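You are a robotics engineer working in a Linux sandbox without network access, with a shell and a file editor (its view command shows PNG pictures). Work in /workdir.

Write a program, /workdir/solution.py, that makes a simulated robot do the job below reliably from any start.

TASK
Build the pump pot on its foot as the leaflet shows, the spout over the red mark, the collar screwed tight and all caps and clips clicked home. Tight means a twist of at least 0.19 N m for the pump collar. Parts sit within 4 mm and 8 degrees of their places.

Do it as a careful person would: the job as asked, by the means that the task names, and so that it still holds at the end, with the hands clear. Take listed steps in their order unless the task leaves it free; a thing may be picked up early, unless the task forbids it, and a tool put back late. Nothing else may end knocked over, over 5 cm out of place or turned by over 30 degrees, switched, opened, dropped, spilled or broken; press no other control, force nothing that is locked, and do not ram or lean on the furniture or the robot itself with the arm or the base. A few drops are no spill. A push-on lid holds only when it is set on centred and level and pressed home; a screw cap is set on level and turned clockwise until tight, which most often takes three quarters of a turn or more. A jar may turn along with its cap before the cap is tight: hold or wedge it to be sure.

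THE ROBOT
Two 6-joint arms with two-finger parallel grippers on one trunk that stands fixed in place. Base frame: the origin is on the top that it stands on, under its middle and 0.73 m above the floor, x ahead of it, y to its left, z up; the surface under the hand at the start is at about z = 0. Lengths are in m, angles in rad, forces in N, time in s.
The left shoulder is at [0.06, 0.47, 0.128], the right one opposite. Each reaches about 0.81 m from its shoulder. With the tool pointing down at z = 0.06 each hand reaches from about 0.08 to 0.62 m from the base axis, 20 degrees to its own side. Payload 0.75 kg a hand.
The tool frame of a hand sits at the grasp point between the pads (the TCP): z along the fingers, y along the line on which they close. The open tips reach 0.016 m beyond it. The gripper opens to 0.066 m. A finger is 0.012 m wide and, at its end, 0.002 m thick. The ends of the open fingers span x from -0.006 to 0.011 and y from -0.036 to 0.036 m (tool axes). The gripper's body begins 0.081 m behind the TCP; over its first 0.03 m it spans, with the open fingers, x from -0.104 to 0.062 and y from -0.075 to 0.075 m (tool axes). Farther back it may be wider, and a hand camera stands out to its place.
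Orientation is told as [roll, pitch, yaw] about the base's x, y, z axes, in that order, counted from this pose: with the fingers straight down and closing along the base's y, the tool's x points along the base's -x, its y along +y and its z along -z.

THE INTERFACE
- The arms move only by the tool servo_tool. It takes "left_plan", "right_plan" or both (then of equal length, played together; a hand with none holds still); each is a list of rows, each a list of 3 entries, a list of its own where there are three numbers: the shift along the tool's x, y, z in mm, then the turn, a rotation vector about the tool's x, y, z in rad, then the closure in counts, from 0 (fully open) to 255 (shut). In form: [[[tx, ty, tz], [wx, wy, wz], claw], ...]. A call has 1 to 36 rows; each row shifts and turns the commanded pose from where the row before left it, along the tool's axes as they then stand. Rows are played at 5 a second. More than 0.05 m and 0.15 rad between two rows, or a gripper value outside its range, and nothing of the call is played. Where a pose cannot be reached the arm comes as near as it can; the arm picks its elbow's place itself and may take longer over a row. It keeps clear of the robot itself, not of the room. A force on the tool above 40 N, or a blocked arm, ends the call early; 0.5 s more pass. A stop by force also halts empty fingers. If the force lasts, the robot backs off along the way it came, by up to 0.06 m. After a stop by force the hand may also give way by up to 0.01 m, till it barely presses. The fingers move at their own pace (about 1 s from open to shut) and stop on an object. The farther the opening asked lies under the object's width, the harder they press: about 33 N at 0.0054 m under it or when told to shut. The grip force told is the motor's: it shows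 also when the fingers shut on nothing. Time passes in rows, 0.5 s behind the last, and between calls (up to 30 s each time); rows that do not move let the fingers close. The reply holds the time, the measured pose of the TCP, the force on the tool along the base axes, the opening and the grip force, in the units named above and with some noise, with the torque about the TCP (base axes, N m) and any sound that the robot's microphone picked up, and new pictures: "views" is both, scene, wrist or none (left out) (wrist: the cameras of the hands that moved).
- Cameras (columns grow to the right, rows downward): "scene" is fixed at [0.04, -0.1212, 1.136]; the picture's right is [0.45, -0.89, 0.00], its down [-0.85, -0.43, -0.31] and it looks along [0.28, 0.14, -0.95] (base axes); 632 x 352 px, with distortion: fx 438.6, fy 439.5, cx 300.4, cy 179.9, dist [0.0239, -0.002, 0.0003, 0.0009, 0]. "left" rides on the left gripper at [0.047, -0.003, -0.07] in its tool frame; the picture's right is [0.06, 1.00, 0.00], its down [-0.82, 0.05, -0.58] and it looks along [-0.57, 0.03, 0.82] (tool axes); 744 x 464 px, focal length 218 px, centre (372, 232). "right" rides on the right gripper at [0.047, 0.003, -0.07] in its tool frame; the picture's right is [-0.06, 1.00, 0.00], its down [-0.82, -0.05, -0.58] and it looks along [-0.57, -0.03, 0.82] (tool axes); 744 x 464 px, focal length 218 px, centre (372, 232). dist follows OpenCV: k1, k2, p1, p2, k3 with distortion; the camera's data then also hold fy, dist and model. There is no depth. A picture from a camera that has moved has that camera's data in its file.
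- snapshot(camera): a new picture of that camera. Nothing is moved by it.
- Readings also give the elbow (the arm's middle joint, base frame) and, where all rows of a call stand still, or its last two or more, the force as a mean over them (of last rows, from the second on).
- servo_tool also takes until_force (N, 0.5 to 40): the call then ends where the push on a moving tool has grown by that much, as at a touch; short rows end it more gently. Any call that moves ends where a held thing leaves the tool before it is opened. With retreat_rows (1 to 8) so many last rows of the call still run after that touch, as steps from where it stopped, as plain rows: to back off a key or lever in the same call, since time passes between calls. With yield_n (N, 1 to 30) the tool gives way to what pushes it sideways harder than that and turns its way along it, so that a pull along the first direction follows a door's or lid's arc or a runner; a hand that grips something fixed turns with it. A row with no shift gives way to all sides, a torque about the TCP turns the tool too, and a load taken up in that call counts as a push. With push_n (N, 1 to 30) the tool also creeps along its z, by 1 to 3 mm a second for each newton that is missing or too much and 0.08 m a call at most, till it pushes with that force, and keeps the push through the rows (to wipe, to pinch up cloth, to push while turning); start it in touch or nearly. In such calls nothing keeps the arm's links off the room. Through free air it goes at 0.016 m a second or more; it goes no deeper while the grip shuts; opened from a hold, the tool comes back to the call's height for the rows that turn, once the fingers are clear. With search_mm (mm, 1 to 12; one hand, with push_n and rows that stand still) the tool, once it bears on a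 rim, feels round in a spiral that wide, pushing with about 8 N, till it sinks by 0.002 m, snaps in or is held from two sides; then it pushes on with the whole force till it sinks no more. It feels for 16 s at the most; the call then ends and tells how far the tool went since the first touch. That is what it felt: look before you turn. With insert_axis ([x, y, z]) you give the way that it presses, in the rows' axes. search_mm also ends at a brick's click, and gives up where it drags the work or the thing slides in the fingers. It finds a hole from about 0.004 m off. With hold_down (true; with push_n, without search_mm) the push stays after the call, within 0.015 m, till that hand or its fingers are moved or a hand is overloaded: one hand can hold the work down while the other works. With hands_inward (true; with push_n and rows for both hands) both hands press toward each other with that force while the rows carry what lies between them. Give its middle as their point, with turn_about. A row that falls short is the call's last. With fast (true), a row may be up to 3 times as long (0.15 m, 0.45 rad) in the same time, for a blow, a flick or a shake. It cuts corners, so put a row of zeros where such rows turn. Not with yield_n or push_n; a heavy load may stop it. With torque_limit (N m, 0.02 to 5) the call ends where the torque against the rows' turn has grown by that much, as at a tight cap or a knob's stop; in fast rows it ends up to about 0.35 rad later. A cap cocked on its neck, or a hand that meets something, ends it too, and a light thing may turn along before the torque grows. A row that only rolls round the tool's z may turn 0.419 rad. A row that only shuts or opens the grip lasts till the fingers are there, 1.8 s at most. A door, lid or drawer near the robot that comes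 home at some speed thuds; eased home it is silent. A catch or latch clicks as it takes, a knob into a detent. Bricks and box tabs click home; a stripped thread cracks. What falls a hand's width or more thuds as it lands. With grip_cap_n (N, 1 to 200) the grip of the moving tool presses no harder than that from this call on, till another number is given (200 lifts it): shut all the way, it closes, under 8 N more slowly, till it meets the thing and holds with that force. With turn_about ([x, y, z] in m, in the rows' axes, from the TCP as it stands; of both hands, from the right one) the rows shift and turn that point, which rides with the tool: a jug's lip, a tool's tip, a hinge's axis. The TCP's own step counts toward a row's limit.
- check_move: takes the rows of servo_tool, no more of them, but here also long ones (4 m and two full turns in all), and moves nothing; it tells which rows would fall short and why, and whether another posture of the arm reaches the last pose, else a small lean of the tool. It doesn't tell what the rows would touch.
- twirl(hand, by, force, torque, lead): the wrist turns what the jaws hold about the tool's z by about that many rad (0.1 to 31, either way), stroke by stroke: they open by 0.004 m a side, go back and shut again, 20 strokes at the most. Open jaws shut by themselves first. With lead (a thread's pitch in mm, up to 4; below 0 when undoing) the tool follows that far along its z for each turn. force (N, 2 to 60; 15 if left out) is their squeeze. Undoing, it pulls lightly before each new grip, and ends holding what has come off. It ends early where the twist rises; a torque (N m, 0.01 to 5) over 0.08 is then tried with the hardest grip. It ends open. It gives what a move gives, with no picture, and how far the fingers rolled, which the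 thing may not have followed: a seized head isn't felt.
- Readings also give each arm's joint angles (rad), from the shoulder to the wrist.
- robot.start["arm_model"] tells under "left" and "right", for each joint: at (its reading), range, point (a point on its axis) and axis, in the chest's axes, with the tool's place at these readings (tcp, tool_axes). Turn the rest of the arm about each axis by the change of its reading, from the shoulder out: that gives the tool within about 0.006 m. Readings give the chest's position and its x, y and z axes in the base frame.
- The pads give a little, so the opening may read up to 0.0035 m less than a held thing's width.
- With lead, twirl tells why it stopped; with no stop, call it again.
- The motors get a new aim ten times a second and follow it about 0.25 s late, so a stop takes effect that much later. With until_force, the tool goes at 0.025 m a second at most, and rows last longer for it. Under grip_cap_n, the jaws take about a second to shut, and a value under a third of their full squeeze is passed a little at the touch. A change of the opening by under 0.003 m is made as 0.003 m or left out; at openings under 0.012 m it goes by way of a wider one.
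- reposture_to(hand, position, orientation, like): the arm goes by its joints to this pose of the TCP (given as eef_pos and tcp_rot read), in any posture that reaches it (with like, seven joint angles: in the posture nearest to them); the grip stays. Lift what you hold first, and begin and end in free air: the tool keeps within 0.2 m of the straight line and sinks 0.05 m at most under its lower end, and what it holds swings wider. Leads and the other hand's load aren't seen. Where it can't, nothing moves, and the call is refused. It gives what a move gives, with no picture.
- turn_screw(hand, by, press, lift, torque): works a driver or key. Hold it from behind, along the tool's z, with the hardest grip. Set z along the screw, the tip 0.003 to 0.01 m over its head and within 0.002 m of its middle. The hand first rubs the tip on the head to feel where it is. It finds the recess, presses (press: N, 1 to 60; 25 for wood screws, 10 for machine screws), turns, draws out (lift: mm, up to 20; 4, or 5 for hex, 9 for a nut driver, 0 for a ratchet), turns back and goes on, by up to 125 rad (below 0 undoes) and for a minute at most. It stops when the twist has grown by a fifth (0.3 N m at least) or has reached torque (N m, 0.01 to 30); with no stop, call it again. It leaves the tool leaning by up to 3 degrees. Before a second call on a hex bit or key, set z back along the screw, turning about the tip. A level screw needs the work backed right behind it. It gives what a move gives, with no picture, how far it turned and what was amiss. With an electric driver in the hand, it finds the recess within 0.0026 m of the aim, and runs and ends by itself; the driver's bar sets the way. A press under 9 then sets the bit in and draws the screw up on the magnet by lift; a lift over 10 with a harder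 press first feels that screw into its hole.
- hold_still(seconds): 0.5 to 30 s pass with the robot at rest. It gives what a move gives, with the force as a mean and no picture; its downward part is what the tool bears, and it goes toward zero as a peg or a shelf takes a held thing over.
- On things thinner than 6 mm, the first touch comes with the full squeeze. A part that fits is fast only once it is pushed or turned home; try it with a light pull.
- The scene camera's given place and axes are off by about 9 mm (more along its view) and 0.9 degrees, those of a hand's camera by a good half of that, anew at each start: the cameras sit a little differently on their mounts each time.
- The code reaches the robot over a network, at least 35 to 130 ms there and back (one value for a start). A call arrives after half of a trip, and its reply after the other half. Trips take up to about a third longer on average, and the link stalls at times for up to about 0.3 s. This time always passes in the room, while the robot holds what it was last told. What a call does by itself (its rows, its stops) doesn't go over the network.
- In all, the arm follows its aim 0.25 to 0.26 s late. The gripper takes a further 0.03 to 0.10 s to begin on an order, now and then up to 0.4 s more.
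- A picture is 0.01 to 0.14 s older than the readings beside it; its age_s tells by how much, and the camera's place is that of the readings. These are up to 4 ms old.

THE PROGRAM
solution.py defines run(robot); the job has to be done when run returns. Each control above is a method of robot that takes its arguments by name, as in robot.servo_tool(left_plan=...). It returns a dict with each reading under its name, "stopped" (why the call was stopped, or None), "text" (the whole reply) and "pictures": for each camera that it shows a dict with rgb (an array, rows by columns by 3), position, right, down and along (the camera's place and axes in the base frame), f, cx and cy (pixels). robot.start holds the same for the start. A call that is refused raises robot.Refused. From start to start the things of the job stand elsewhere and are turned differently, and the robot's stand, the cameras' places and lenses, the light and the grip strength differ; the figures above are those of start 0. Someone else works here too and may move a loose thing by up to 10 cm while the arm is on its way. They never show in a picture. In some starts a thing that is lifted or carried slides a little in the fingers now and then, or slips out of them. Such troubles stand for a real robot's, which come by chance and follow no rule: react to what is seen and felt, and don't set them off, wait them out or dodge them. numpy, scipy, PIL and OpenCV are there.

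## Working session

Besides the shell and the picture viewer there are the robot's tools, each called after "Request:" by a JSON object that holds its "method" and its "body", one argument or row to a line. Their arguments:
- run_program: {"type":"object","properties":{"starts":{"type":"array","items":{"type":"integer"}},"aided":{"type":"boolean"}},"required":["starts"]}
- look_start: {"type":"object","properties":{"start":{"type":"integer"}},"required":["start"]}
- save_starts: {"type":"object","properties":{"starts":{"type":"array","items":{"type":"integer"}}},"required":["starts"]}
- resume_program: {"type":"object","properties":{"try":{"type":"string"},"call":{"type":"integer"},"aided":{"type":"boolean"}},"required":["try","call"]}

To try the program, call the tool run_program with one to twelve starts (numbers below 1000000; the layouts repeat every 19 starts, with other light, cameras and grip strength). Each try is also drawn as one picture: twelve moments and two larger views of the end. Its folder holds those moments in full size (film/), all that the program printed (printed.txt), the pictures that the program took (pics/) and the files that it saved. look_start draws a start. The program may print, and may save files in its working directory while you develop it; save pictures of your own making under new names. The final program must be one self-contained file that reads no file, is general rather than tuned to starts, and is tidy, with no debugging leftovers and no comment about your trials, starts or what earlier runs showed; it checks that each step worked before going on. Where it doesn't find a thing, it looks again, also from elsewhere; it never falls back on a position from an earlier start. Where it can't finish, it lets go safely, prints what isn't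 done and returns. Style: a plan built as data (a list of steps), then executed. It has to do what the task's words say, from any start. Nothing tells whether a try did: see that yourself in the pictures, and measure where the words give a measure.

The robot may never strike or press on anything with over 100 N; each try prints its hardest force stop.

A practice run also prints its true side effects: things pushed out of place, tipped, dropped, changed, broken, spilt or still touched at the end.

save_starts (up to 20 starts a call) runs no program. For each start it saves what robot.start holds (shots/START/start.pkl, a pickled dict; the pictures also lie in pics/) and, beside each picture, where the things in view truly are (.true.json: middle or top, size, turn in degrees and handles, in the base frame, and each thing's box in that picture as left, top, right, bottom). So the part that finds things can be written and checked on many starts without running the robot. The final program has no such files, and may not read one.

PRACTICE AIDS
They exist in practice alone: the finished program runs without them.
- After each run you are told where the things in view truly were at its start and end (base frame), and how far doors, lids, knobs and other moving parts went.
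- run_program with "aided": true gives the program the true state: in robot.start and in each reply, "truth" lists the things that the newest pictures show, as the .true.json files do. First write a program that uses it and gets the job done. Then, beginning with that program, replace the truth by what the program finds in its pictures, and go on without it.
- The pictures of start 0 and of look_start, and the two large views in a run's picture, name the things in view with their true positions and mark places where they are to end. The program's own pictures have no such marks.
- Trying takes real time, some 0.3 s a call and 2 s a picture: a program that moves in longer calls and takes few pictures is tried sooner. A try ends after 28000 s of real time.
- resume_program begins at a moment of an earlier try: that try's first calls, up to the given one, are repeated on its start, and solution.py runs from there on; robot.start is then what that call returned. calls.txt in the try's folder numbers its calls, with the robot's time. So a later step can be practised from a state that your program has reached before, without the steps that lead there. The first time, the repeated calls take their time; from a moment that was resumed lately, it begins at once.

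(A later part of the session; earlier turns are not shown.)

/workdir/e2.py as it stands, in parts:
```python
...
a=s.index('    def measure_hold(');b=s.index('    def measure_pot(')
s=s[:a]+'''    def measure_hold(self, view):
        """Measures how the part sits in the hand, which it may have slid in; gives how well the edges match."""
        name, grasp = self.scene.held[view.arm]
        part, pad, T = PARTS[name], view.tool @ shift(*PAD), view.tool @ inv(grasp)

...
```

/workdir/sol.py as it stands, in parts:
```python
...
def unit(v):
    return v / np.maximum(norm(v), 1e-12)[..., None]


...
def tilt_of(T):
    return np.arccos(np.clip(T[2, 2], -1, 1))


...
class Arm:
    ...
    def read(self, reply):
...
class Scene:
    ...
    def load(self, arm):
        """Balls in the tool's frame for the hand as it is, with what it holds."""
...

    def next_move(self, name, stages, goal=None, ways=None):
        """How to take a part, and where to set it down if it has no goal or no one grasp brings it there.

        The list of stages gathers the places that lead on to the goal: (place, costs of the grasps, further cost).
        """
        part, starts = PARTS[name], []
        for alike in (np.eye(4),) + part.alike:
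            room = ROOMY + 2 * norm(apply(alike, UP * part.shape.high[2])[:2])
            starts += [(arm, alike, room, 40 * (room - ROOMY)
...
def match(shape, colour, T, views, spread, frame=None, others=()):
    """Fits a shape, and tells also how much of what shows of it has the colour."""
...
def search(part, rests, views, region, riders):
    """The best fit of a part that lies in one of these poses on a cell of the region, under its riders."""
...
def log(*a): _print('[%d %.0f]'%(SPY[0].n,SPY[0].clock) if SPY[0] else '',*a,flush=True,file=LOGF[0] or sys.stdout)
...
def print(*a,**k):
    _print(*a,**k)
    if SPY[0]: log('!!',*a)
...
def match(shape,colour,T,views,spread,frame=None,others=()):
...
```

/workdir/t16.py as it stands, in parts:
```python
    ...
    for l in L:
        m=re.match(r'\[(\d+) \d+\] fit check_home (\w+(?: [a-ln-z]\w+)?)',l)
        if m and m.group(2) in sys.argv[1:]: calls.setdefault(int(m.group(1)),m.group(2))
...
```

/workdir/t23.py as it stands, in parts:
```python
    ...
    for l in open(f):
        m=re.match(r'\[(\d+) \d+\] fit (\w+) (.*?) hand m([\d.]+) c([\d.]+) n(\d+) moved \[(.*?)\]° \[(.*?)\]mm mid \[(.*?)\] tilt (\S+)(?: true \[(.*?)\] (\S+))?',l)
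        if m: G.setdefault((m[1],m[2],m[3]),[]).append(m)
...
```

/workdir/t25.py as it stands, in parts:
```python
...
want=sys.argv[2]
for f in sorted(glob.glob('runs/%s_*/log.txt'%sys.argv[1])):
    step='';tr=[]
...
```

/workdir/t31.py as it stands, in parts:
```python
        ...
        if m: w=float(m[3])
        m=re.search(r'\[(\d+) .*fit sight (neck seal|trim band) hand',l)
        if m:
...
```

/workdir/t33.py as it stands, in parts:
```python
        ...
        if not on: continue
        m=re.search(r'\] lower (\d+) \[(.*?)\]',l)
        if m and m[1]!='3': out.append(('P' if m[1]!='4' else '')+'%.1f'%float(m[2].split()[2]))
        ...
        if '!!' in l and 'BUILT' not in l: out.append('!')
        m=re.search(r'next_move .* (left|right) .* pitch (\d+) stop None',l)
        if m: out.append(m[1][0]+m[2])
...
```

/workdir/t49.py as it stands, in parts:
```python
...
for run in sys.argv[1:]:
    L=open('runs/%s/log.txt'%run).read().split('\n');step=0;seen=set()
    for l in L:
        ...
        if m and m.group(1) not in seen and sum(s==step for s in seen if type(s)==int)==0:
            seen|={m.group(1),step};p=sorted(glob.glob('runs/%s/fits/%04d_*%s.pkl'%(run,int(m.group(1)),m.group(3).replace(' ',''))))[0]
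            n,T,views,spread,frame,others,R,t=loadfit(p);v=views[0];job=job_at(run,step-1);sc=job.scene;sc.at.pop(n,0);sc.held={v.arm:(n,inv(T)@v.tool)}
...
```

```bash
cd /workdir; export OMP_NUM_THREADS=1
cat > t51.py <<'E'
from rp import *
import re,sys
PART=sys.argv[1];tag=PART.replace(' ','')
for run in sorted(sum((glob.glob('runs/%s_*'%r) for r in sys.argv[2:]),[])):
    L=open(run+'/log.txt').read().split('\n');on=False;low=None;hand=None;pitch=None;ease=False;last=None;jaw=None
    for l in L:
        if '=====' in l: on=PART in l and 'fit' in l
        if not on: continue
        m=re.match(r'\[(\d+) \d+\] (.*)',l)
        if not m: continue
        c,t=int(m.group(1)),m.group(2)
        if t.startswith('next_move'): pitch=t.split()[3][0]+re.search(r'pitch (\d+)',t).group(1)
        if t.startswith('fit sight '+PART): hand=c
        if t.startswith('fit bring_fingers'): ease=True
        if t.startswith('lower'): low=t
        if t.startswith('fit check_home') and low:
            f=sorted(glob.glob(run+'/fits/%04d_*%s.pkl'%(c,tag)));best=None
            Q=[float(x.group(1))*float(x.group(2)) for k in L if k.startswith('[%d '%c) and 'fit check_home' in k for x in [re.search(r'm([\d.]+) c([\d.]+)',k)]]
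            R=pickle.load(open(f[int(np.argmax(Q))],'rb'))[6]
            H=pickle.load(open(sorted(glob.glob(run+'/fits/%04d_*%s.pkl'%(hand,tag)))[-1],'rb'));pad,Th=H[4],H[6]
            u=unit((pad-Th)[:2,3]);cam=unit(pad[:2,0]);hi=-unit(R[:2,2]);ang=lambda a,b:np.degrees(np.arctan2(a[0]*b[1]-a[1]*b[0],a@b))
            tr=re.search(r'true \[(.*)\] (\d+)',t);xy=np.array(re.search(r'\[(.*?)\]',low).group(1).split(),float)
            s=np.sign(ang(u,cam))
            print(run[5:].replace('_start','/'),'EASE' if ease else '%4s'%pitch,'z%5.1f'%xy[2],'off pinch %4.1f cam %4.1f'%(xy[:2]@u,xy[:2]@cam),'htilt %.0f'%np.degrees(tilt_of(Th)),'->',tr and (tr.group(1).split()[2],tr.group(2)),('high at %4.0f'%(ang(u,hi)*s)) if tilt_of(R)>.12 else '',low.split('F')[-1]);low=None;ease=False
E
python t51.py 'neck seal' 035 036 039 040
```

```text
035/19  l15 z  0.6 off pinch -0.5 cam -1.1 htilt 1 -> ('165.', '9') high at    7  [ 0.6 -0.3  3.6]
035/19  l15 z -0.3 off pinch  0.6 cam  0.4 htilt 1 -> ('154.', '0')   [-1.   1.3  1.1]
035/21   l0 z  0.6 off pinch -0.9 cam  0.6 htilt 1 -> ('166.', '12') high at  -30  [ 4.5 -6.8  3.4]
035/21   l0 z -0.6 off pinch -0.6 cam -0.2 htilt 1 -> ('154.', '0')   [-0.2 -2.7  2.4]
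035/22  l15 z -0.5 off pinch -0.2 cam  0.0 htilt 1 -> ('154.', '0')   [ 5.1 -6.8  4. ]
035/25  l15 z  2.7 off pinch -0.1 cam -2.0 htilt 0 -> ('154.', '0')   [ 3.  -3.3  9.6]
035/26   l0 z -0.5 off pinch  0.4 cam  0.3 htilt 1 -> ('154.', '0')   [ 0.5 -1.   2.9]
035/28   l0 z  0.5 off pinch -0.1 cam -0.6 htilt 0 -> ('163.', '11') high at   -9  [ 4.2 -5.   3.6]
035/28   l0 z  0.4 off pinch  0.3 cam -0.2 htilt 0 -> ('154.', '0')   [-0.4 -1.8  6.8]
035/29  r15 z  0.3 off pinch -1.4 cam -0.3 htilt 1 -> ('165.', '12') high at   -0  [ 4.5 10.4  4.6]
035/29  r15 z  0.2 off pinch -0.0 cam  0.2 htilt 1 -> ('154.', '0')   [1.8 2.  2.3]
035/30  r15 z -0.2 off pinch -0.9 cam -0.3 htilt 1 -> ('154.', '0')   [5.1 8.9 3.5]
035/32   r0 z -0.4 off pinch -1.0 cam  0.1 htilt 2 -> ('48.', '98')   [4.  7.4 2.2]
035/34   r0 z -0.7 off pinch -0.8 cam  0.5 htilt 1 -> ('154.', '0')   [4.8 7.3 1.7]
035/35  l15 z  1.0 off pinch -1.6 cam -1.1 htilt 0 -> ('154.', '0')   [ 1.3 -5.  13.1]
035/36   r0 z -1.0 off pinch -1.4 cam  0.1 htilt 1 -> ('154.', '0')   [5.2 8.4 3.1]
036/20  l15 z  1.0 off pinch  0.8 cam -1.4 htilt 1 -> ('154.', '0')   [1.4 0.2 6.6]
036/23  r15 z  1.5 off pinch  1.2 cam -1.3 htilt 1 -> ('167.', '13') high at   92  [1.8 4.  7.6]
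036/23 EASE z -0.2 off pinch -0.1 cam -0.0 htilt 1 -> ('154.', '0')   [ 0.8 -0.5  1.9]
036/27  r15 z -0.0 off pinch -0.1 cam -1.0 htilt 1 -> ('165.', '9') high at   19  [4.1 6.4 1.2]
036/27 EASE z  0.1 off pinch  0.0 cam -0.3 htilt 1 -> ('154.', '0')   [1.2 1.9 3.1]
036/31  l15 z  2.3 off pinch -2.4 cam -1.8 htilt 0 -> ('154.', '0')   [ 2.9 -3.1 11.1]
036/32   r0 z -0.7 off pinch -0.9 cam  0.0 htilt 3 -> ('154.', '0')   [1.9 1.9 2.2]
036/33  l15 z  1.2 off pinch -0.8 cam -1.3 htilt 1 -> ('154.', '0')   [ 0.9 -0.6  6.8]
036/36   r0 z -1.3 off pinch  0.4 cam  0.3 htilt 1 -> ('166.', '12') high at  -12  [6.  8.3 1.6]
036/36 EASE z  1.7 off pinch -0.1 cam -1.1 htilt 1 -> ('168.', '21') high at  180  [ 0.4  2.7 11.6]
036/36  r15 z  0.6 off pinch -1.3 cam -0.9 htilt 0 -> ('227.', '7') high at   43  [-5.5 -6.7  0.2]
036/37  r15 z  1.1 off pinch -1.2 cam -1.2 htilt 1 -> ('154.', '0')   [1.5 3.2 8.7]
036/38  l15 z  1.3 off pinch -0.5 cam -0.8 htilt 1 -> ('166.', '13') high at  -97  [ 0.5 -1.4  7. ]
036/38 EASE z -0.1 off pinch -0.6 cam -0.1 htilt 1 -> ('154.', '0')   [0.7 2.  2.9]
036/45   l0 z  2.2 off pinch -2.2 cam -1.0 htilt 1 -> ('169.', '31') high at   50  [ 4.1 -2.5 13.2]
036/45  l15 z  0.7 off pinch -0.7 cam -0.8 htilt 1 -> ('223.', '6') high at   42  [ 0.9 -0.3  8.2]
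036/53   r0 z  0.4 off pinch -1.0 cam  0.3 htilt 1 -> ('167.', '13') high at   10  [3.2 7.7 2.6]
036/53 EASE z  5.0 off pinch -0.3 cam -0.4 htilt 1 -> ('167.', '15') high at -167  [ 0.4 -0.1 16. ]
036/53 EASE z  4.9 off pinch -1.7 cam -0.4 htilt 1 -> ('166.', '14') high at   22  [ 1.1  0.4 10.6]
036/53 EASE z -0.3 off pinch -0.6 cam  0.4 htilt 1 -> ('154.', '0')   [0.7 0.  2.7]
039/57  l15 z  2.4 off pinch -1.1 cam  0.2 htilt 0 -> ('154.', '0')   [ 0.9 -1.2  2.4]
039/59   l0 z  2.5 off pinch -0.0 cam -0.4 htilt 0 -> ('169.', '24') high at   82  [ 2.  -2.6  9.3]
039/59  l15 z  1.9 off pinch -0.0 cam  1.0 htilt 1 -> ('154.', '0')   [-0.7 -2.   2.4]
039/61  r15 z  2.1 off pinch  0.8 cam  0.2 htilt 2 -> ('169.', '17')   [ 4.9 11.3  4.2]
039/61  l15 z  1.9 off pinch  0.0 cam -0.6 htilt 1 -> ('154.', '0')   [ 0.3 -1.2  3. ]
039/62  l15 z  0.0 off pinch  0.6 cam  0.2 htilt 1 -> ('154.', '0')   [-1.4  2.8  0.5]
039/63  l15 z  1.9 off pinch -0.4 cam  0.5 htilt 1 -> ('154.', '0')   [ 1.7 -1.3  3.2]
039/64   l7 z  1.3 off pinch -0.1 cam -1.3 htilt 0 -> ('169.', '30') high at   68  [ 0.3 -0.8  9.1]
039/64  l15 z  1.9 off pinch  0.1 cam -0.5 htilt 2 -> ('170.', '24') high at   73  [-0.1  0.9  5.6]
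039/64  l15 z  1.5 off pinch  0.6 cam -0.7 htilt 1 -> ('169.', '23') high at   71  [ 1.1 -0.4  6.1]
039/64  l15 z  0.7 off pinch -0.0 cam  0.2 htilt 1 -> ('154.', '0')   [1.3 0.5 2.7]
039/66   l0 z  1.8 off pinch -0.7 cam -0.4 htilt 1 -> ('169.', '25') high at   44  [ 3.4 -2.9  8.6]
039/66  l15 z -0.8 off pinch -0.0 cam -0.4 htilt 1 -> ('154.', '0')   [ 0.6 -0.2  2.7]
039/67  l15 z  1.3 off pinch  0.1 cam -0.2 htilt 1 -> ('154.', '0')   [ 0.3 -0.3  1.9]
039/69  l15 z -0.4 off pinch  0.2 cam  0.1 htilt 0 -> ('154.', '0')   [ 1.  -1.7  2.6]
039/70   r0 z  1.2 off pinch  0.3 cam -0.6 htilt 0 -> ('48.', '99')   [2.6 6.2 2.6]
039/71   l7 z  1.0 off pinch  0.2 cam -0.5 htilt 1 -> ('154.', '0')   [-0.2 -0.8  2.3]
039/74   r7 z  1.9 off pinch -0.7 cam  0.3 htilt 1 -> ('154.', '0')   [5.6 6.4 2.3]
040/77  l15 z  1.6 off pinch  0.4 cam -1.1 htilt 1 -> ('166.', '10') high at  124  [ 2.4 -5.8  3.1]
040/77 EASE z  0.4 off pinch -0.4 cam -1.0 htilt 1 -> ('154.', '0')   [-0.5 -0.7  2.4]
040/79  l15 z  0.7 off pinch -0.0 cam  0.4 htilt 1 -> ('154.', '0')   [-0.8  1.8  0.7]
040/81  l15 z  2.2 off pinch  0.2 cam  1.5 htilt 1 -> ('167.', '14') high at  -79  [-0.3  0.8 -2.2]
040/81  l15 z  1.0 off pinch  0.7 cam -0.3 htilt 0 -> ('167.', '15') high at -154  [  4.2 -10.9   3.8]
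040/81  l15 z  2.3 off pinch  0.4 cam  0.7 htilt 0 -> ('168.', '19') high at -108  [ 3.9 -7.   0.2]
040/81  l15 z  1.6 off pinch  1.0 cam -0.8 htilt 1 -> ('154.', '0')   [  7.  -11.3   4.6]
040/82  l15 z  3.8 off pinch -0.0 cam -1.7 htilt 1 -> ('169.', '20') high at  108  [ 1.2 -1.   3. ]
040/82   l7 z  1.4 off pinch -0.3 cam -0.7 htilt 0 -> ('154.', '0')   [ 1.2 -2.1  3.3]
040/83   l0 z -0.2 off pinch -0.7 cam -0.7 htilt 1 -> ('154.', '0')   [ 0.2 -0.9  2.4]
040/84  r15 z  3.3 off pinch -0.4 cam  0.5 htilt 0 -> ('167.', '14') high at  -60  [5.5 8.7 2.5]
040/84  r15 z  0.8 off pinch -0.1 cam -1.4 htilt 0 -> ('172.', '28') high at -150  [1.9 2.8 6.7]
040/84  r15 z  1.6 off pinch  0.9 cam -1.8 htilt 1 -> ('171.', '28') high at   19  [ 4.   7.1 12.1]
040/84  r15 z  1.6 off pinch  0.5 cam -0.1 htilt 2 -> ('171.', '30') high at   43  [-0.3 -0.9 10.8]
040/84  r15 z  2.1 off pinch -0.5 cam  0.8 htilt 1 -> ('171.', '32') high at   52  [-2.8 -5.   3.8]
040/85   l0 z -0.6 off pinch -1.4 cam -0.4 htilt 1 -> ('154.', '0')   [ 3.3 -4.8  0.3]
040/87  r15 z  2.2 off pinch  1.3 cam  0.5 htilt 2 -> ('169.', '27') high at -170  [5.4 5.6 2.7]
040/87  r15 z -1.8 off pinch  0.5 cam  0.2 htilt 0 -> ('154.', '0')   [-1.3 -1.8  1.3]
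040/89   r0 z  0.7 off pinch  0.5 cam  1.3 htilt 1 -> ('154.', '0')   [ 1.5  1.7 -1.3]
040/91   r7 z  1.7 off pinch -0.2 cam  0.0 htilt 1 -> ('154.', '0')   [-0.3  0.6  1.6]
040/92  l15 z -0.1 off pinch  1.6 cam  0.4 htilt 3 -> ('169.', '20') high at   92  [-2.2  5.  -2.6]
040/92  r15 z  0.7 off pinch -0.0 cam -0.2 htilt 1 -> ('168.', '17') high at    1  [ 4.6 11.9  3.5]
040/92  r15 z  0.7 off pinch -0.0 cam  1.0 htilt 1 -> ('168.', '17') high at  -63  [ 5.  11.5  2.8]
040/92  l15 z  1.6 off pinch -0.1 cam  0.6 htilt 1 -> ('164.', '10') high at  -36  [ 4.7 -7.5  1.6]
040/92 EASE z  0.1 off pinch -0.8 cam -1.1 htilt 1 -> ('154.', '0')   [ 1.6 -1.4  3.7]
040/93   r7 z -0.7 off pinch -0.2 cam  1.0 htilt 1 -> ('154.', '0')   [0.6 1.8 2.4]
```

```bash
cd /workdir; wc -l src/*.py; cat src/s7_job.py
```

```text
   114 src/dbg.py
   215 src/s1_geom.py
   139 src/s2_parts.py
   199 src/s3_see.py
   224 src/s4_arm.py
   311 src/s5_plan.py
   554 src/s6_survey.py
   584 src/s7_job.py
  2340 total


# ---------------------------------------------------------------- the job

@dataclass
class Step:
    action: str
    part: str = ""
    on: str = ""            # the part of the pot that it is centred by
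    height: float = 0.0     # of its underside in the finished pot
    entry: float = 0.0      # how far above that it first meets the pot
    lift: float = 0.0       # how far above that it has to be carried, if farther
    let_go: float = 0.0     # how far above that the fingers have to let it go
    short: float = 1.0      # the most that it may stop short of that and still be in
    rim: float = 0.0        # the height of a rim that the fingertips would wedge in
    press: float = 0.0      # the most force that it is pressed with to click home
    offset: float = 0.0     # of its place, from the axis toward the red mark
    aside: float = 0.0      # how far from the side it is brought in
    play: tuple = (0.001, 0.001)        # how far it may be off along its x and y and still go in


PLAN = [
    Step("survey"),
    Step("fit", "ball ring", "foot", 0.008, entry=0.008),
    Step("fit", "bottom pan", "foot", 0.016, entry=0.016),
    Step("fit", "pivot cap", "bottom pan", 0.020, entry=0.012, press=25),
    Step("fit", "liner seat", "bottom pan", 0.020, entry=0.016),
    Step("fit", "glass liner", "bottom pan", 0.038, entry=0.008),
    Step("fit", "steel jacket", "bottom pan", 0.020, entry=0.024, lift=0.152),
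    Step("press", "steel jacket", "bottom pan", 0.020, press=18),
    Step("fit", "trim band", "steel jacket", 0.044, entry=0.107, let_go=0.102, rim=0.151),
    Step("fit", "neck seal", "glass liner", 0.151, entry=0.0225, let_go=0.0195, rim=0.172),
    Step("fit", "shoulder", "steel jacket", 0.141, entry=0.0125, lift=0.036, press=32),
    Step("fit", "riser tube", "shoulder", 0.052, entry=0.119, lift=0.171, let_go=0.054, rim=0.2235),
    Step("measure", "shoulder"),
    Step("fit", "spout", "shoulder", 0.1635, entry=0.0095, press=25, offset=0.0563, play=(0.001, 0.003)),
    Step("fit", "bellows", "shoulder", 0.186, entry=0.0375, let_go=0.0205, rim=0.2235),
    Step("fit", "spring", "shoulder", 0.1895, entry=0.025, lift=0.034, let_go=0.012, play=(0.0014, 0.0014)),
    Step("fit", "push plate", "shoulder", 0.216, entry=0.007),
    Step("fit", "collar", "shoulder", 0.218, entry=0.015, lift=0.027, short=0.004),
    Step("screw", "collar", "shoulder", 0.212),
    Step("fit", "press cap", "collar", 0.236, entry=0.008, press=27),
    Step("measure", "shoulder", "press cap"),
    Step("fit", "handle", "shoulder", 0.1635, entry=0.0135, press=30, aside=0.05, play=(0.0006, 0.0016)),
    Step("align", "handle"),
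]

ATTEMPTS = 6
PECKS = 7               # how often a part feels for its place in one round
HOVER = 0.015           # how far over the pot a part is held for a look
THREAD = 0.003 / (2 * np.pi)
DRAG = 2.5              # the force that a hand reads as it goes down through free air


class Guesses:
    """Where a place that is felt for may lie, as offsets from where it is seen, and how likely each is."""

    def __init__(self, play, heading, spread):
        """The spread says how far it may be off along the heading and across it."""
        self.offsets, self.play = (np.array(list(np.ndindex(25, 25))) - 12) * 0.0005, np.array(play)
        self.odds = (1 + norm(self.offsets @ turn(Z, heading)[:2, :2] / spread) ** 2) ** -3

    def chances(self, offsets):
        return np.exp(-0.5 * norm((offsets[..., None, :] - self.offsets) / self.play) ** 2)

    def best(self):
        return self.offsets[(self.chances(self.offsets) @ self.odds).argmax()]

    def missed(self, offset):
        self.odds *= 1 - 0.5 * self.chances(offset)


class Job:
    def __init__(self, robot):
        self.scene = Scene([Arm(robot, side) for side in ("left", "right")])
        self.eyes = Eyes(self.scene)
        self.failures = 0       # in the step at hand

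    def clicks_owed(self, step):
        """How many clicks are still to be heard for the steps up to this one."""
        return sum(one.press > 0 for one in PLAN[:PLAN.index(step) + 1]) - sum(arm.clicks for arm in self.scene.arms)

    # ---- taking and letting go

    def confirm(self, name, hold, spread, least):
        """Measures a part from the hand that is coming for it; gives the tool's pose at the grasp, and the view."""
        scene, before, view = self.scene, self.scene.at[name], self.eyes.look(hold.arm)
        found = self.eyes.locate(name, [view], spread)
        if found.quality < least / (1 + self.failures) or norm((found.T - before)[:3, 3]) > 0.008:
            scene.doubts.add(name)
            raise Trouble(f"the {name} is not where it was")
        scene.doubts.discard(name)
        round_part = PARTS[name].spins > 2 and not PARTS[name].keyed
        scene.at[name] = found.T @ turn(Z, -yaw_of(inv(before) @ found.T) * round_part)
        return scene.at[name] @ hold.alike @ hold.grasp, view

    def approach(self, name, hold, spread):
        """Brings the open fingers round a part, by two close looks at it; gives the tool's pose there."""
        arm, scene = hold.arm, self.scene
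        arm.jaws(opening_for(hold.width, hold.room))
        scene.go(arm, arm.reach(scene.at[name] @ hold.alike @ hold.grasp @ shift(z=-BACK_OFF)))
        T, view = self.confirm(name, hold, spread, SURE)
        self.eyes.review(view, name)
        if any(norm((scene.at[other] - T)[:2, 3]) < 0.25 for other in scene.doubts) and not self.failures:
            raise Trouble(f"something near the {name} has been moved")
        arm.glide(T @ shift(z=-0.022))
        arm.settle(T @ shift(z=-0.022), within=0.0015)
        T, _ = self.confirm(name, hold, spread / 2, 0.7 * SURE)
        arm.glide(T @ shift(z=-0.004), 0.25)
        arm.nudge(T @ shift(z=-0.002))
        arm.settle(T, within=0.0008, upright=0.7)
        if norm((arm.tool() - T)[:3, 3]) > 0.005:
            scene.doubts.add(name)
            arm.barred.append(arm.q)
            raise Trouble(f"the fingers do not get round the {name}")
        return T

    def holds_well(self, view):
        """Measures the held part; tells whether it shows in the hand and has not slid far in the fingers."""
        pinch = apply(self.scene.held[view.arm][1], PAD)
        seen = self.eyes.measure_hold(view) > 0.38 - 0.06 * self.failures
        return seen and norm(apply(self.scene.held[view.arm][1], PAD) - pinch) < 0.009 + 0.002 * self.failures

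    def take(self, name, hold):
        arm, scene = hold.arm, self.scene
        scene.park(scene.other(arm))
        T = self.approach(name, hold, ON_TABLE)
        scene.held[arm] = name, inv(scene.at.pop(name) @ hold.alike) @ arm.tool()
        arm.jaws(0, PARTS[name].squeeze)
        if abs(arm.width - hold.width) > 0.0045:
            self.let_go(arm)
            scene.doubts.add(name)
            raise Trouble(f"the fingers do not close on the {name} as they should")
        arm.glide(shift(z=PARTS[name].rise) @ T, 0.2)
        arm.glide(scene.way_out(arm), 0.25)
        if not self.holds_well(self.eyes.look(arm)):
            arm.glide(shift(z=max(PARTS[name].rise, 0.024)) @ T, 0.25)
            self.lower(arm, T, PAD, 4, 0.0, 0.004)
            self.let_go(arm)
            scene.doubts.add(name)
            raise Trouble(f"the {name} does not sit right in the hand")

    def let_go(self, arm):
        """Eases off, opens the fingers and draws them back as far as the arm reaches."""
        arm.relax()
        gripped, opening = arm.width, opening_for(arm.width, 0.008)
        arm.jaws(opening)
        for _ in range(3):
            if arm.width < opening - 0.003 and arm in self.scene.held:      # the fingers are hemmed in: out with them
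                arm.jaws(gripped - 0.003)
                arm.glide(shift(z=0.004) @ arm.tool(), 0.2)
                arm.jaws(opening)
        if arm.width < opening - 0.003:
            arm.jaws((gripped + arm.width) / 2)
        if arm in self.scene.held:
            name, grasp = self.scene.held.pop(arm)
            self.scene.at[name] = arm.tool() @ inv(grasp)
        for back in (BACK_OFF, 0.04, 0.025, 0.012):
            with suppress(NoWay):
                return arm.glide(arm.tool() @ shift(z=-back), 0.3)

    def lower(self, arm, T, point, force, until=-0.01, free=1.0):
        """Brings the tool straight down toward T, till a click, a push of that force, or the height until.

        Heights are those of a point in the tool's frame, over where it lies at T; above the height free it is in
        free air. It gives the height that is left.
        """
        def height():
            return (apply(arm.tool(), point) - apply(T, point))[2]

        push, clicks, wanted = 0.0, arm.clicks, height()
        for _ in range(100):
            before = height()
            if before < until + 0.0007 or push > force + 12 or arm.clicks != clicks:
                break
            stride = 0.0015 if abs(before - free) < 0.004 else 0.003
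            wanted = max(min(wanted, before) - stride, before - 0.003, until)
            arm.nudge(shift(z=wanted) @ T, 0.35 * (wanted > free),
                      arm.give(apply(arm.tool(), point), [0, 0, 0, 0, 0, -push]))
            felt = arm.force[2] - DRAG
            if felt > force + (0 if before - height() < 0.0008 else 4):
                break
            push += (height() - wanted) * (1000 if min(felt, force - 7) > 3 else 400 * (wanted <= free))
        return height()

    def lower_part(self, arm, goal, *limits):
        grasp = self.scene.held[arm][1]
        return self.lower(arm, goal @ grasp, inv(grasp)[:3, 3], *limits)

    def put_down(self, arm, spots=()):
        """Sets the held part on the table: at one of the given spots if it can, else at a free one."""
        scene = self.scene
        name, grasp = scene.held[arm]
        hanging = turn(Y, np.pi) @ inv(grasp)       # the last resort: as it hangs under the hand
        hanging[2, 3] += max(-apply(hanging, PARTS[name].shape.points)[:, 2].min(), 0.02)
        for spot in [*spots, *(spot for rest in (*PARTS[name].rests, hanging) for spot in scene.free_spots(name, rest, 25))]:
            with suppress(NoWay):
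                spot = scene.turned_to_suit(arm, spot, UP * RISE)
                scene.go(arm, arm.reach(shift(z=RISE) @ spot @ grasp))
                break
        else:
            raise Trouble(f"there is no place to put the {name} down")
        self.eyes.measure_hold(self.eyes.look(arm))
        arm.glide(shift(z=0.008) @ spot @ scene.held[arm][1], 0.25)
        self.lower_part(arm, spot, 3, -0.006, 0.004)
        self.let_go(arm)
        scene.at[name] = shift(*(scene.at[name] - spot)[:2, 3]) @ spot
        found = self.eyes.locate(name, [self.eyes.look(arm)], ON_TABLE)
        if found.quality > SURE:
            scene.at[name] = found.T
        else:
            scene.doubts.add(name)

    # ---- building

    def place_of(self, step):
        at = self.scene.at
        yaw = yaw_of(at["shoulder" if step.on == "shoulder" else "foot"])
        return shift(*at[step.on][:2, 3], step.height) @ turn(Z, yaw) @ shift(y=-step.offset)

    def sight(self, arm, step, known):
        """Measures the held part and the pot in one picture."""
        view = self.eyes.look(arm)
        if not self.holds_well(view) and not PARTS[step.part].tippy:
            self.put_down(arm)
            raise Trouble(f"the {step.part} has shifted in the hand")
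        found = self.eyes.locate_pot(step.on, view, known)
        if found.quality > 0.5 * SURE and found.count > 30:
            self.scene.place_pot(step.on, found.T)
        elif found.count > 100 * (1 + self.failures):
            raise Trouble("the pot is not where it was")

    def peck(self, arm, step, goal):
        """Feels for the held part's place at the goal, and presses it home there; tells whether it is in."""
        grasp, entry, owed = self.scene.held[arm][1], step.entry - step.let_go, self.clicks_owed(step)
        arm.settle(shift(z=entry + 0.005) @ goal @ grasp, inv(grasp)[:3, 3], 0.6 * min(step.play), 4)
        lowest = 0.0 if step.let_go else -0.01
        if step.rim:
            lowest = step.rim + 0.003 - apply(goal @ grasp, FINGER_ENDS)[:, 2].min()
        left = self.lower_part(arm, goal, 4, lowest, entry)
        if left > (0.55 * entry if step.press else max(min(entry - 0.004, step.short), lowest + 0.001)):
            return False
        if step.rim and left < lowest - 0.001:
            arm.nudge(shift(z=lowest + 0.001) @ goal @ grasp, 0)
        if step.press:
            for _ in range(3):      # a press on the pot's axis also brings home what lies under the part
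                if self.clicks_owed(step) >= (owed if step.offset else min(owed, 1)):
                    self.lower_part(arm, goal, step.press)
            return self.clicks_owed(step) < owed
        if left > 0.004 and not step.let_go:
            self.lower_part(arm, goal, 11, 0.001)
        return True

    def insert(self, arm, step, way):
        """Carries the held part over the pot and feels it into its place; if that fails, with the other hand watching."""
        scene, entry, top = self.scene, step.entry - step.let_go, way[2]
        known, spun = scene.at[step.on], shift(z=step.let_go)

        def goal(offset=()):
            return self.place_of(step) @ spun @ shift(*offset)

        def tool(height, x=0.0, y=0.0, offset=()):
            return shift(x, y, height) @ goal(offset) @ scene.held[arm][1]

        scene.park(scene.other(arm))
        spun = inv(self.place_of(step)) @ scene.turned_to_suit(arm, goal(), way)
        if norm((arm.tool() - tool(0))[:2, 3]) > 0.02:
            scene.go(arm, arm.reach(tool(top, *way[:2])))
            self.sight(arm, step, known)
            if step.aside:
                self.eyes.watch(arm, step.on)
                scene.park(scene.other(arm))
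                arm.glide(tool(top, *way[:2]), 0.3)
            if step.aside or step.lift > step.entry:
                arm.glide(tool(top), 0.3)
                arm.settle(tool(top), inv(scene.held[arm][1])[:3, 3], 0.001, 3)
        doubtful = step.aside or step.lift or self.failures
        for watched in [True] if step.aside else [False, True]:
            eye = (scene.held[arm][1] @ arm.lens())[:, 3]
            spread = np.array((0.001, 0.002) if watched else (0.0028, 0.0015)) * (1 + self.failures / 4)
            guesses = Guesses(step.play, np.arctan2(eye[1], eye[0]), spread)
            for count in range(PECKS):
                if doubtful:
                    arm.glide(tool(entry + HOVER), 0.3)
                    self.sight(arm, step, known)
                    spun = inv(self.place_of(step)) @ scene.turned_to_suit(arm, goal(), way * UP)
                offset = guesses.best()
                arm.glide(tool(entry + 0.008, offset=offset), 0.25)
                if watched:
                    self.eyes.watch(arm, step.on)
                if self.peck(arm, step, goal(offset)):
                    return
                stop = (inv(goal()) @ arm.tool() @ inv(scene.held[arm][1]))[:3, 3]
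                guesses.missed(offset)
                guesses.missed(stop[:2])
                doubtful = count % 3 == 0 or abs(stop[2] - entry) > 0.004
                if count and stop[2] > entry + 0.004:
                    break
        arm.glide(tool(entry + HOVER), 0.3)
        scene.park(scene.other(arm))
        arm.glide(tool(top), 0.3)
        raise Trouble(f"the {step.part} does not go into its place")

    def set_on(self, arm, step, way):
        """Sets the held part in its place, lets it go and checks it; tells whether the hand had room for that."""
        scene = self.scene
        try:
            self.insert(arm, step, way)
        except NoRoom:
            return False
        except Trouble:
            scene.doubts.add("foot")
            raise
        if step.press:
            del scene.held[arm]
            scene.add_to_pot(step.part, self.place_of(step))
        scene.park(scene.other(arm))
        self.let_go(arm)
        if not step.press:
            self.check_home(step, arm)
        return True

    def bring_fingers(self, arm, on, end, tip, over):
        """Brings the shut fingers to that far over a pose by the pot; gives the pose as the hand's camera finds it."""
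        scene = self.scene
        arm.jaws(0.001)
        scene.go(arm, arm.reach(shift(z=over) @ end @ shift(z=-0.03)))
        found = self.eyes.locate(on, [self.eyes.look(arm)], ON_POT)
        if found.quality > SURE:
            end = shift(*(found.T - scene.at[on])[:2, 3]) @ end
        arm.glide(shift(z=over) @ end, 0.25)
        arm.settle(shift(z=over) @ end, tip)
        return end

    def withdraw_fingers(self, arm):
        arm.glide(shift(z=0.005) @ arm.tool() @ shift(z=-BACK_OFF), 0.3)
        arm.jaws(0.04)

    def ease_down(self, step):
        """Presses on the high side of a ring that has caught on its way down; gives the arm that did it."""
        scene, profile = self.scene, PARTS[step.part].shape.profile
        T, choices = scene.at[step.part], []
        side, lean, heading, roll = RANDOM.uniform((-0.6, 0, -1, -np.pi), (0.6, 1.1, 1, np.pi), (500, 4)).T
        sides = turn(Z, np.arctan2(-T[1, 2], -T[0, 2]) + side)
        tools = sides @ turn(Z, heading) @ turn(Y, np.pi + lean) @ turn(Z, roll)
        inward = (tools[:, :3, 0] * sides[:, :3, 0]).sum(1) < 0
        corners = np.where(inward[:, None], (0.0083, 0, 0.016), (-0.0021, 0, 0.016))
        spots = scene.at[step.on][:3, 3] + sides[:, :3, 0] * (profile[:, 0].min() + 0.0012)
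        spots[:, 2] = max(T[2, 3] - 0.012, step.height + 0.001) + profile[:, 1].max()
        tools[:, :3, 3] = spots - (tools[:, :3, :3] @ corners[..., None])[..., 0]
        start = T[2, 3] + profile[:, 0].max() * tilt_of(T) + profile[:, 1].max() + 0.01 - spots[0, 2]
        for arm in scene.arms:
            costs = scene.rate(arm, tools, 0.002, UP * start, scene.things([step.part]), 0.001) + 2 * side ** 2 + lean ** 2
            choices += [(costs[k], arm, tools[k], corners[k]) for k, in best_of(costs, 1)]
        if not choices:
            raise Trouble(f"no finger gets at the {step.part}")
        _, arm, end, corner = min(choices, key=lambda choice: choice[0])
        scene.park(scene.other(arm))
        self.lower(arm, self.bring_fingers(arm, step.on, end, corner, start), corner, 7, 0.0, start - 0.008)
        self.withdraw_fingers(arm)
        return arm

    def check_home(self, step, arm):
        """Sees to it that a part sits in its place, with pictures from other sides where one leaves a doubt."""
        scene, name = self.scene, step.part
        views = [self.eyes.look(arm)]
        self.eyes.review(views[0], name)
        for count in range(18):
            goal = self.place_of(step)
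            found = self.eyes.measure_seat(name, goal, step.entry, views)
            seen = found.quality > (SURE if len(views) == 1 else 0.7 * SURE) and len(views) > (found.match < 0.6)
            if seen and abs(found.T - goal)[:3, 3].max() < 0.0035 and tilt_of(found.T) < 0.12:
                return scene.add_to_pot(name, shift(*found.T[:2, 3], step.height) @ turn(Z, yaw_of(found.T)))
            high_side = found.T[2, 3] + PARTS[name].shape.high[0] * np.sin(tilt_of(found.T))
            if len(views) < 3:
                scene.at[name] = found.T if seen else goal
                views.append(self.eyes.look_at(PARTS[name].shape, scene.at[name], views, [name]))
            elif seen and step.let_go and high_side < step.height + step.entry - 0.005:
                views = [self.eyes.look(self.ease_down(step))]
            elif not seen and count < 3:        # the pot may have been moved
                scene.doubts.add("foot")
                self.eyes.find_again("foot")
                views = [self.eyes.look_at(PARTS[name].shape, self.place_of(step), [], [name])]
            else:
                break
        if not seen:
            scene.doubts.add(name)
        raise Trouble(f"the {name} does not sit in its place")

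    # ---- the steps

    def survey(self, _):
        self.eyes.survey(self.eyes.look_round(self.scene.arms))

    def measure(self, _):
        self.eyes.measure_pot()

    def fit(self, step):
        scene, name, stages = self.scene, step.part, []
        for before in PLAN[:PLAN.index(step)]:
            if before.action == "fit" and before.part not in scene.pot:
                self.fit(before)
        if PARTS[name].grooved and name in scene.at:
            self.eyes.tell_ends(name)
        for _ in range(7):
            if name in scene.pot:
                return
            goal, stop = shift(z=step.let_go) @ self.place_of(step), None
            ways = {arm: goal[:3, 1] * step.aside * np.sign(apply(inv(goal), arm.shoulder)[1])
                    + UP * (max(step.lift, step.entry) - step.let_go + HOVER) for arm in scene.arms}
            if not scene.held:
                wanted = scene.lying_on(name) or name
                if PARTS[wanted].keyed and not PARTS[wanted].key:
                    self.eyes.tell_sides(wanted)
                if wanted == name:
                    hold, stop = scene.next_move(name, stages, goal, ways)
                else:
                    hold, stop = scene.next_move(wanted, [])
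                self.take(wanted, hold)
            (arm, (wanted, _)), = scene.held.items()
            if wanted == name and stop is None and self.set_on(arm, step, ways[arm]):
                return
            self.put_down(arm, [] if stop is None else [stop])
        raise Trouble(f"no hand can bring the {name} to its place")

    def press(self, step):
        """Lays the shut fingers of both hands across the jacket's rim, on opposite sides, and presses till it clicks."""
        scene, tip, owed = self.scene, np.array([0.003, 0, 0.016]), self.clicks_owed(step)
        if owed < 1 or self.failures > 1:       # failing that, the shoulder presses it home
            return
        lean, heading = RANDOM.uniform((0.95, -0.7), (1.2, 0.7), (30, 2)).T
        leaning = turn(Z, heading) @ turn(Y, np.pi + lean) @ turn(Z, np.arange(30) * np.pi) @ shift(*-tip)
        sides = scene.at[step.part] @ turn(Z, np.arange(24) * np.pi / 12)[:, None]
        tools = sides @ shift(0.043, 0, PARTS[step.part].shape.high[2] + 0.005) @ leaning
        costs = [scene.rate(arm, tools, 0.002, UP * 0.02, scene.things([step.part])) + heading ** 2 - 2 * lean
                 for arm in scene.arms]
        pairs = best_of(costs[0].min(1) + np.roll(costs[1].min(1), 12), 1)
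        if not pairs:
            raise Trouble(f"the hands have no room to press the {step.part} home")
        for arm in scene.arms:
            scene.park(arm)
        ends = {arm: self.bring_fingers(arm, step.part, tools[side, cost[side].argmin()], tip, 0.012)
                for arm, cost, side in zip(scene.arms, costs, (pairs[0][0], pairs[0][0] - 12))}
        for force, arm in zip(step.press * np.array([0.25, 0.5, 0.75, 0.9, 1, 1]), scene.arms * 3):
            if self.clicks_owed(step) == owed:
                self.lower(arm, ends[arm], tip, force, -0.008, 0.004)
        for arm in scene.arms:
            arm.relax()
        for arm in scene.arms:
            self.withdraw_fingers(arm)
        if self.clicks_owed(step) >= owed:
            raise Trouble(f"the {step.part} does not click home")

    def screw(self, step):
        """One hand holds the tower of the pot; the other turns the collar stroke by stroke till it is tight."""
        scene = self.scene
        holding, turning = scene.screwing_holds()
        helper, arm = holding.arm, turning.arm
        scene.park(arm)
        self.approach("shoulder", holding, ON_POT)
        helper.jaws(0)
        self.approach("collar", turning, ON_POT)
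        collar, turned, twists, tight = scene.at["collar"], 0.0, [], False

        def tool_at(angle):
            sunk = np.clip(THREAD * turned, 0, max(collar[2, 3] - step.height, 0))
            return shift(z=-sunk) @ collar @ turn(Z, -angle) @ turning.grasp

        while not tight and turned < 10 * np.pi:
            arm.jaws(0)
            angle, rise = 0.0, np.zeros(1)
            while angle < STROKE * np.pi / 12 and not tight:
                stride = 0.14 if rise[-1] < 0.14 else 0.035
                angle, turned = angle + stride, turned + stride
                arm.nudge(tool_at(angle), 0, arm.give(collar[:3, 3], [0, 0, 0, 0, 0, -3 - 2 * self.failures]))
                twists.append(-arm.torque @ arm.tool()[:3, 2])
                rise = np.array(twists) - min(np.percentile(twists, 30), 0.15)
                tight = len(rise) > 1 and rise[-2:].min() > 0.42 or len(rise) > 16 and rise[-16:].min() > 0.24
            arm.relax()
            arm.jaws(FULL_OPEN)
            if not tight:
                arm.travel([arm.reach(tool_at(back)) for back in np.linspace(angle, 0, 7)[1:]])
                arm.settle(tool_at(0), within=0.0012, tries=3)
        log('screwed', turned, np.round(twists, 2).tolist())  # DEV
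        self.let_go(arm)
        self.let_go(helper)
        if not tight:
            raise Trouble("the collar does not get tight")
        self.check_home(step, arm)

    def align(self, step):
        """Turns the pot on its foot, by the handle, till the spout is over the red mark."""
        scene, eyes = self.scene, self.eyes
        for _ in range(4):
            views = []
            for name in ("foot", "shoulder", "foot"):
                views.append(eyes.look_at(PARTS[name].marks, scene.at[name], views, [name]))
            for name in ("foot", "shoulder", step.part):
                found = eyes.locate(name, views, ON_POT * [1, 1, 3, 1, 1, 1])
                if found.quality < 0.5 * SURE:
                    scene.doubts.add("foot")
                    raise Trouble(f"the {name} is not to be seen")
                scene.at[name] = found.T
            error = yaw_of(inv(scene.at["shoulder"]) @ scene.at["foot"])
            log('align error', np.degrees(error))  # DEV
            if abs(error) < 0.03:
                return
            scene.at[step.part] = scene.at["shoulder"] @ shift(z=(scene.at[step.part] - scene.at["shoulder"])[2, 3])
            hold = min((scene.best_hold(step.part, arm, scene.rate_grasps(arm, step.part, scene.at[step.part], UP * 0, ROOMY))
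                        for arm in scene.arms), key=lambda hold: hold.cost)
            scene.park(scene.other(hold.arm))
            self.approach(step.part, hold, ON_POT)
            hold.arm.jaws(0)
            axis = shift(*scene.at["shoulder"][:2, 3])
            swing = axis @ turn(Z, np.clip(error, -0.5, 0.5)) @ inv(axis)
            T = swing @ hold.arm.tool()
            hold.arm.glide(T, 0.2)
            hold.arm.settle(T, tries=3)
            self.let_go(hold.arm)
            for name in ("shoulder", "spout", step.part):
                scene.at[name] = swing @ scene.at[name]
        raise Trouble("the spout does not stay over the red mark")

    # ---- when something goes wrong

    def recover(self):
        """Takes the hands out of whatever they were in the midst of, and the empty ones out of the way."""
        scene = self.scene
        for arm in scene.arms:
            if arm in scene.held and arm.width < EMPTY:
                name, grasp = scene.held.pop(arm)
                scene.at[name] = shift(*(arm.tool() @ inv(grasp))[:2, 3])
                scene.doubts.add(name)
            with suppress(Trouble):
                if scene.clearance(arm, arm.q[None], scene.load(arm)) > 0.01:
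                    continue
                if arm in scene.held:
                    arm.glide(shift(z=0.03) @ arm.tool(), 0.25)
                else:
                    self.let_go(arm)
        for arm in scene.arms:
            with suppress(Trouble):
                if arm not in scene.held:
                    scene.park(arm)

    def carry_out(self, step):
        """Does a step, with new attempts after a trouble; tells whether it is done."""
        self.scene.slack = 0.0
        for arm in self.scene.arms:
            arm.barred.clear()
        for self.failures in range(ATTEMPTS):
            try:
                for name in sorted(self.scene.doubts, key=lambda name: (name != "foot", name)):
                    if not self.eyes.find_again(name) and name in self.scene.pot + [step.part]:
                        raise Trouble(f"the {name} is nowhere to be seen")
                    self.scene.doubts.discard(name)
                getattr(self, step.action)(step)
                return True
            except Trouble as trouble:
                print(f"{step.action} {step.part}: {trouble}")
                self.recover()
        return False

    def finish(self):
        """Puts down what a hand still holds, and takes the hands away."""
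        for arm in self.scene.arms:
            with suppress(Trouble):
                if arm in self.scene.held:
                    self.put_down(arm)
                self.scene.park(arm)


def run(robot):
    job = Job(robot)
    left = list(PLAN)
    while left and job.carry_out(left[0]):
        left.pop(0)
    job.finish()
    if left:
        print("Not done: " + ", ".join(f"{step.action} {step.part}".strip() for step in left))
    elif job.clicks_owed(PLAN[-1]) > 0:
        print("Not done: the pot is put together, but one of its clips may not be home.")
    else:
        print("The pump pot is built.")
```

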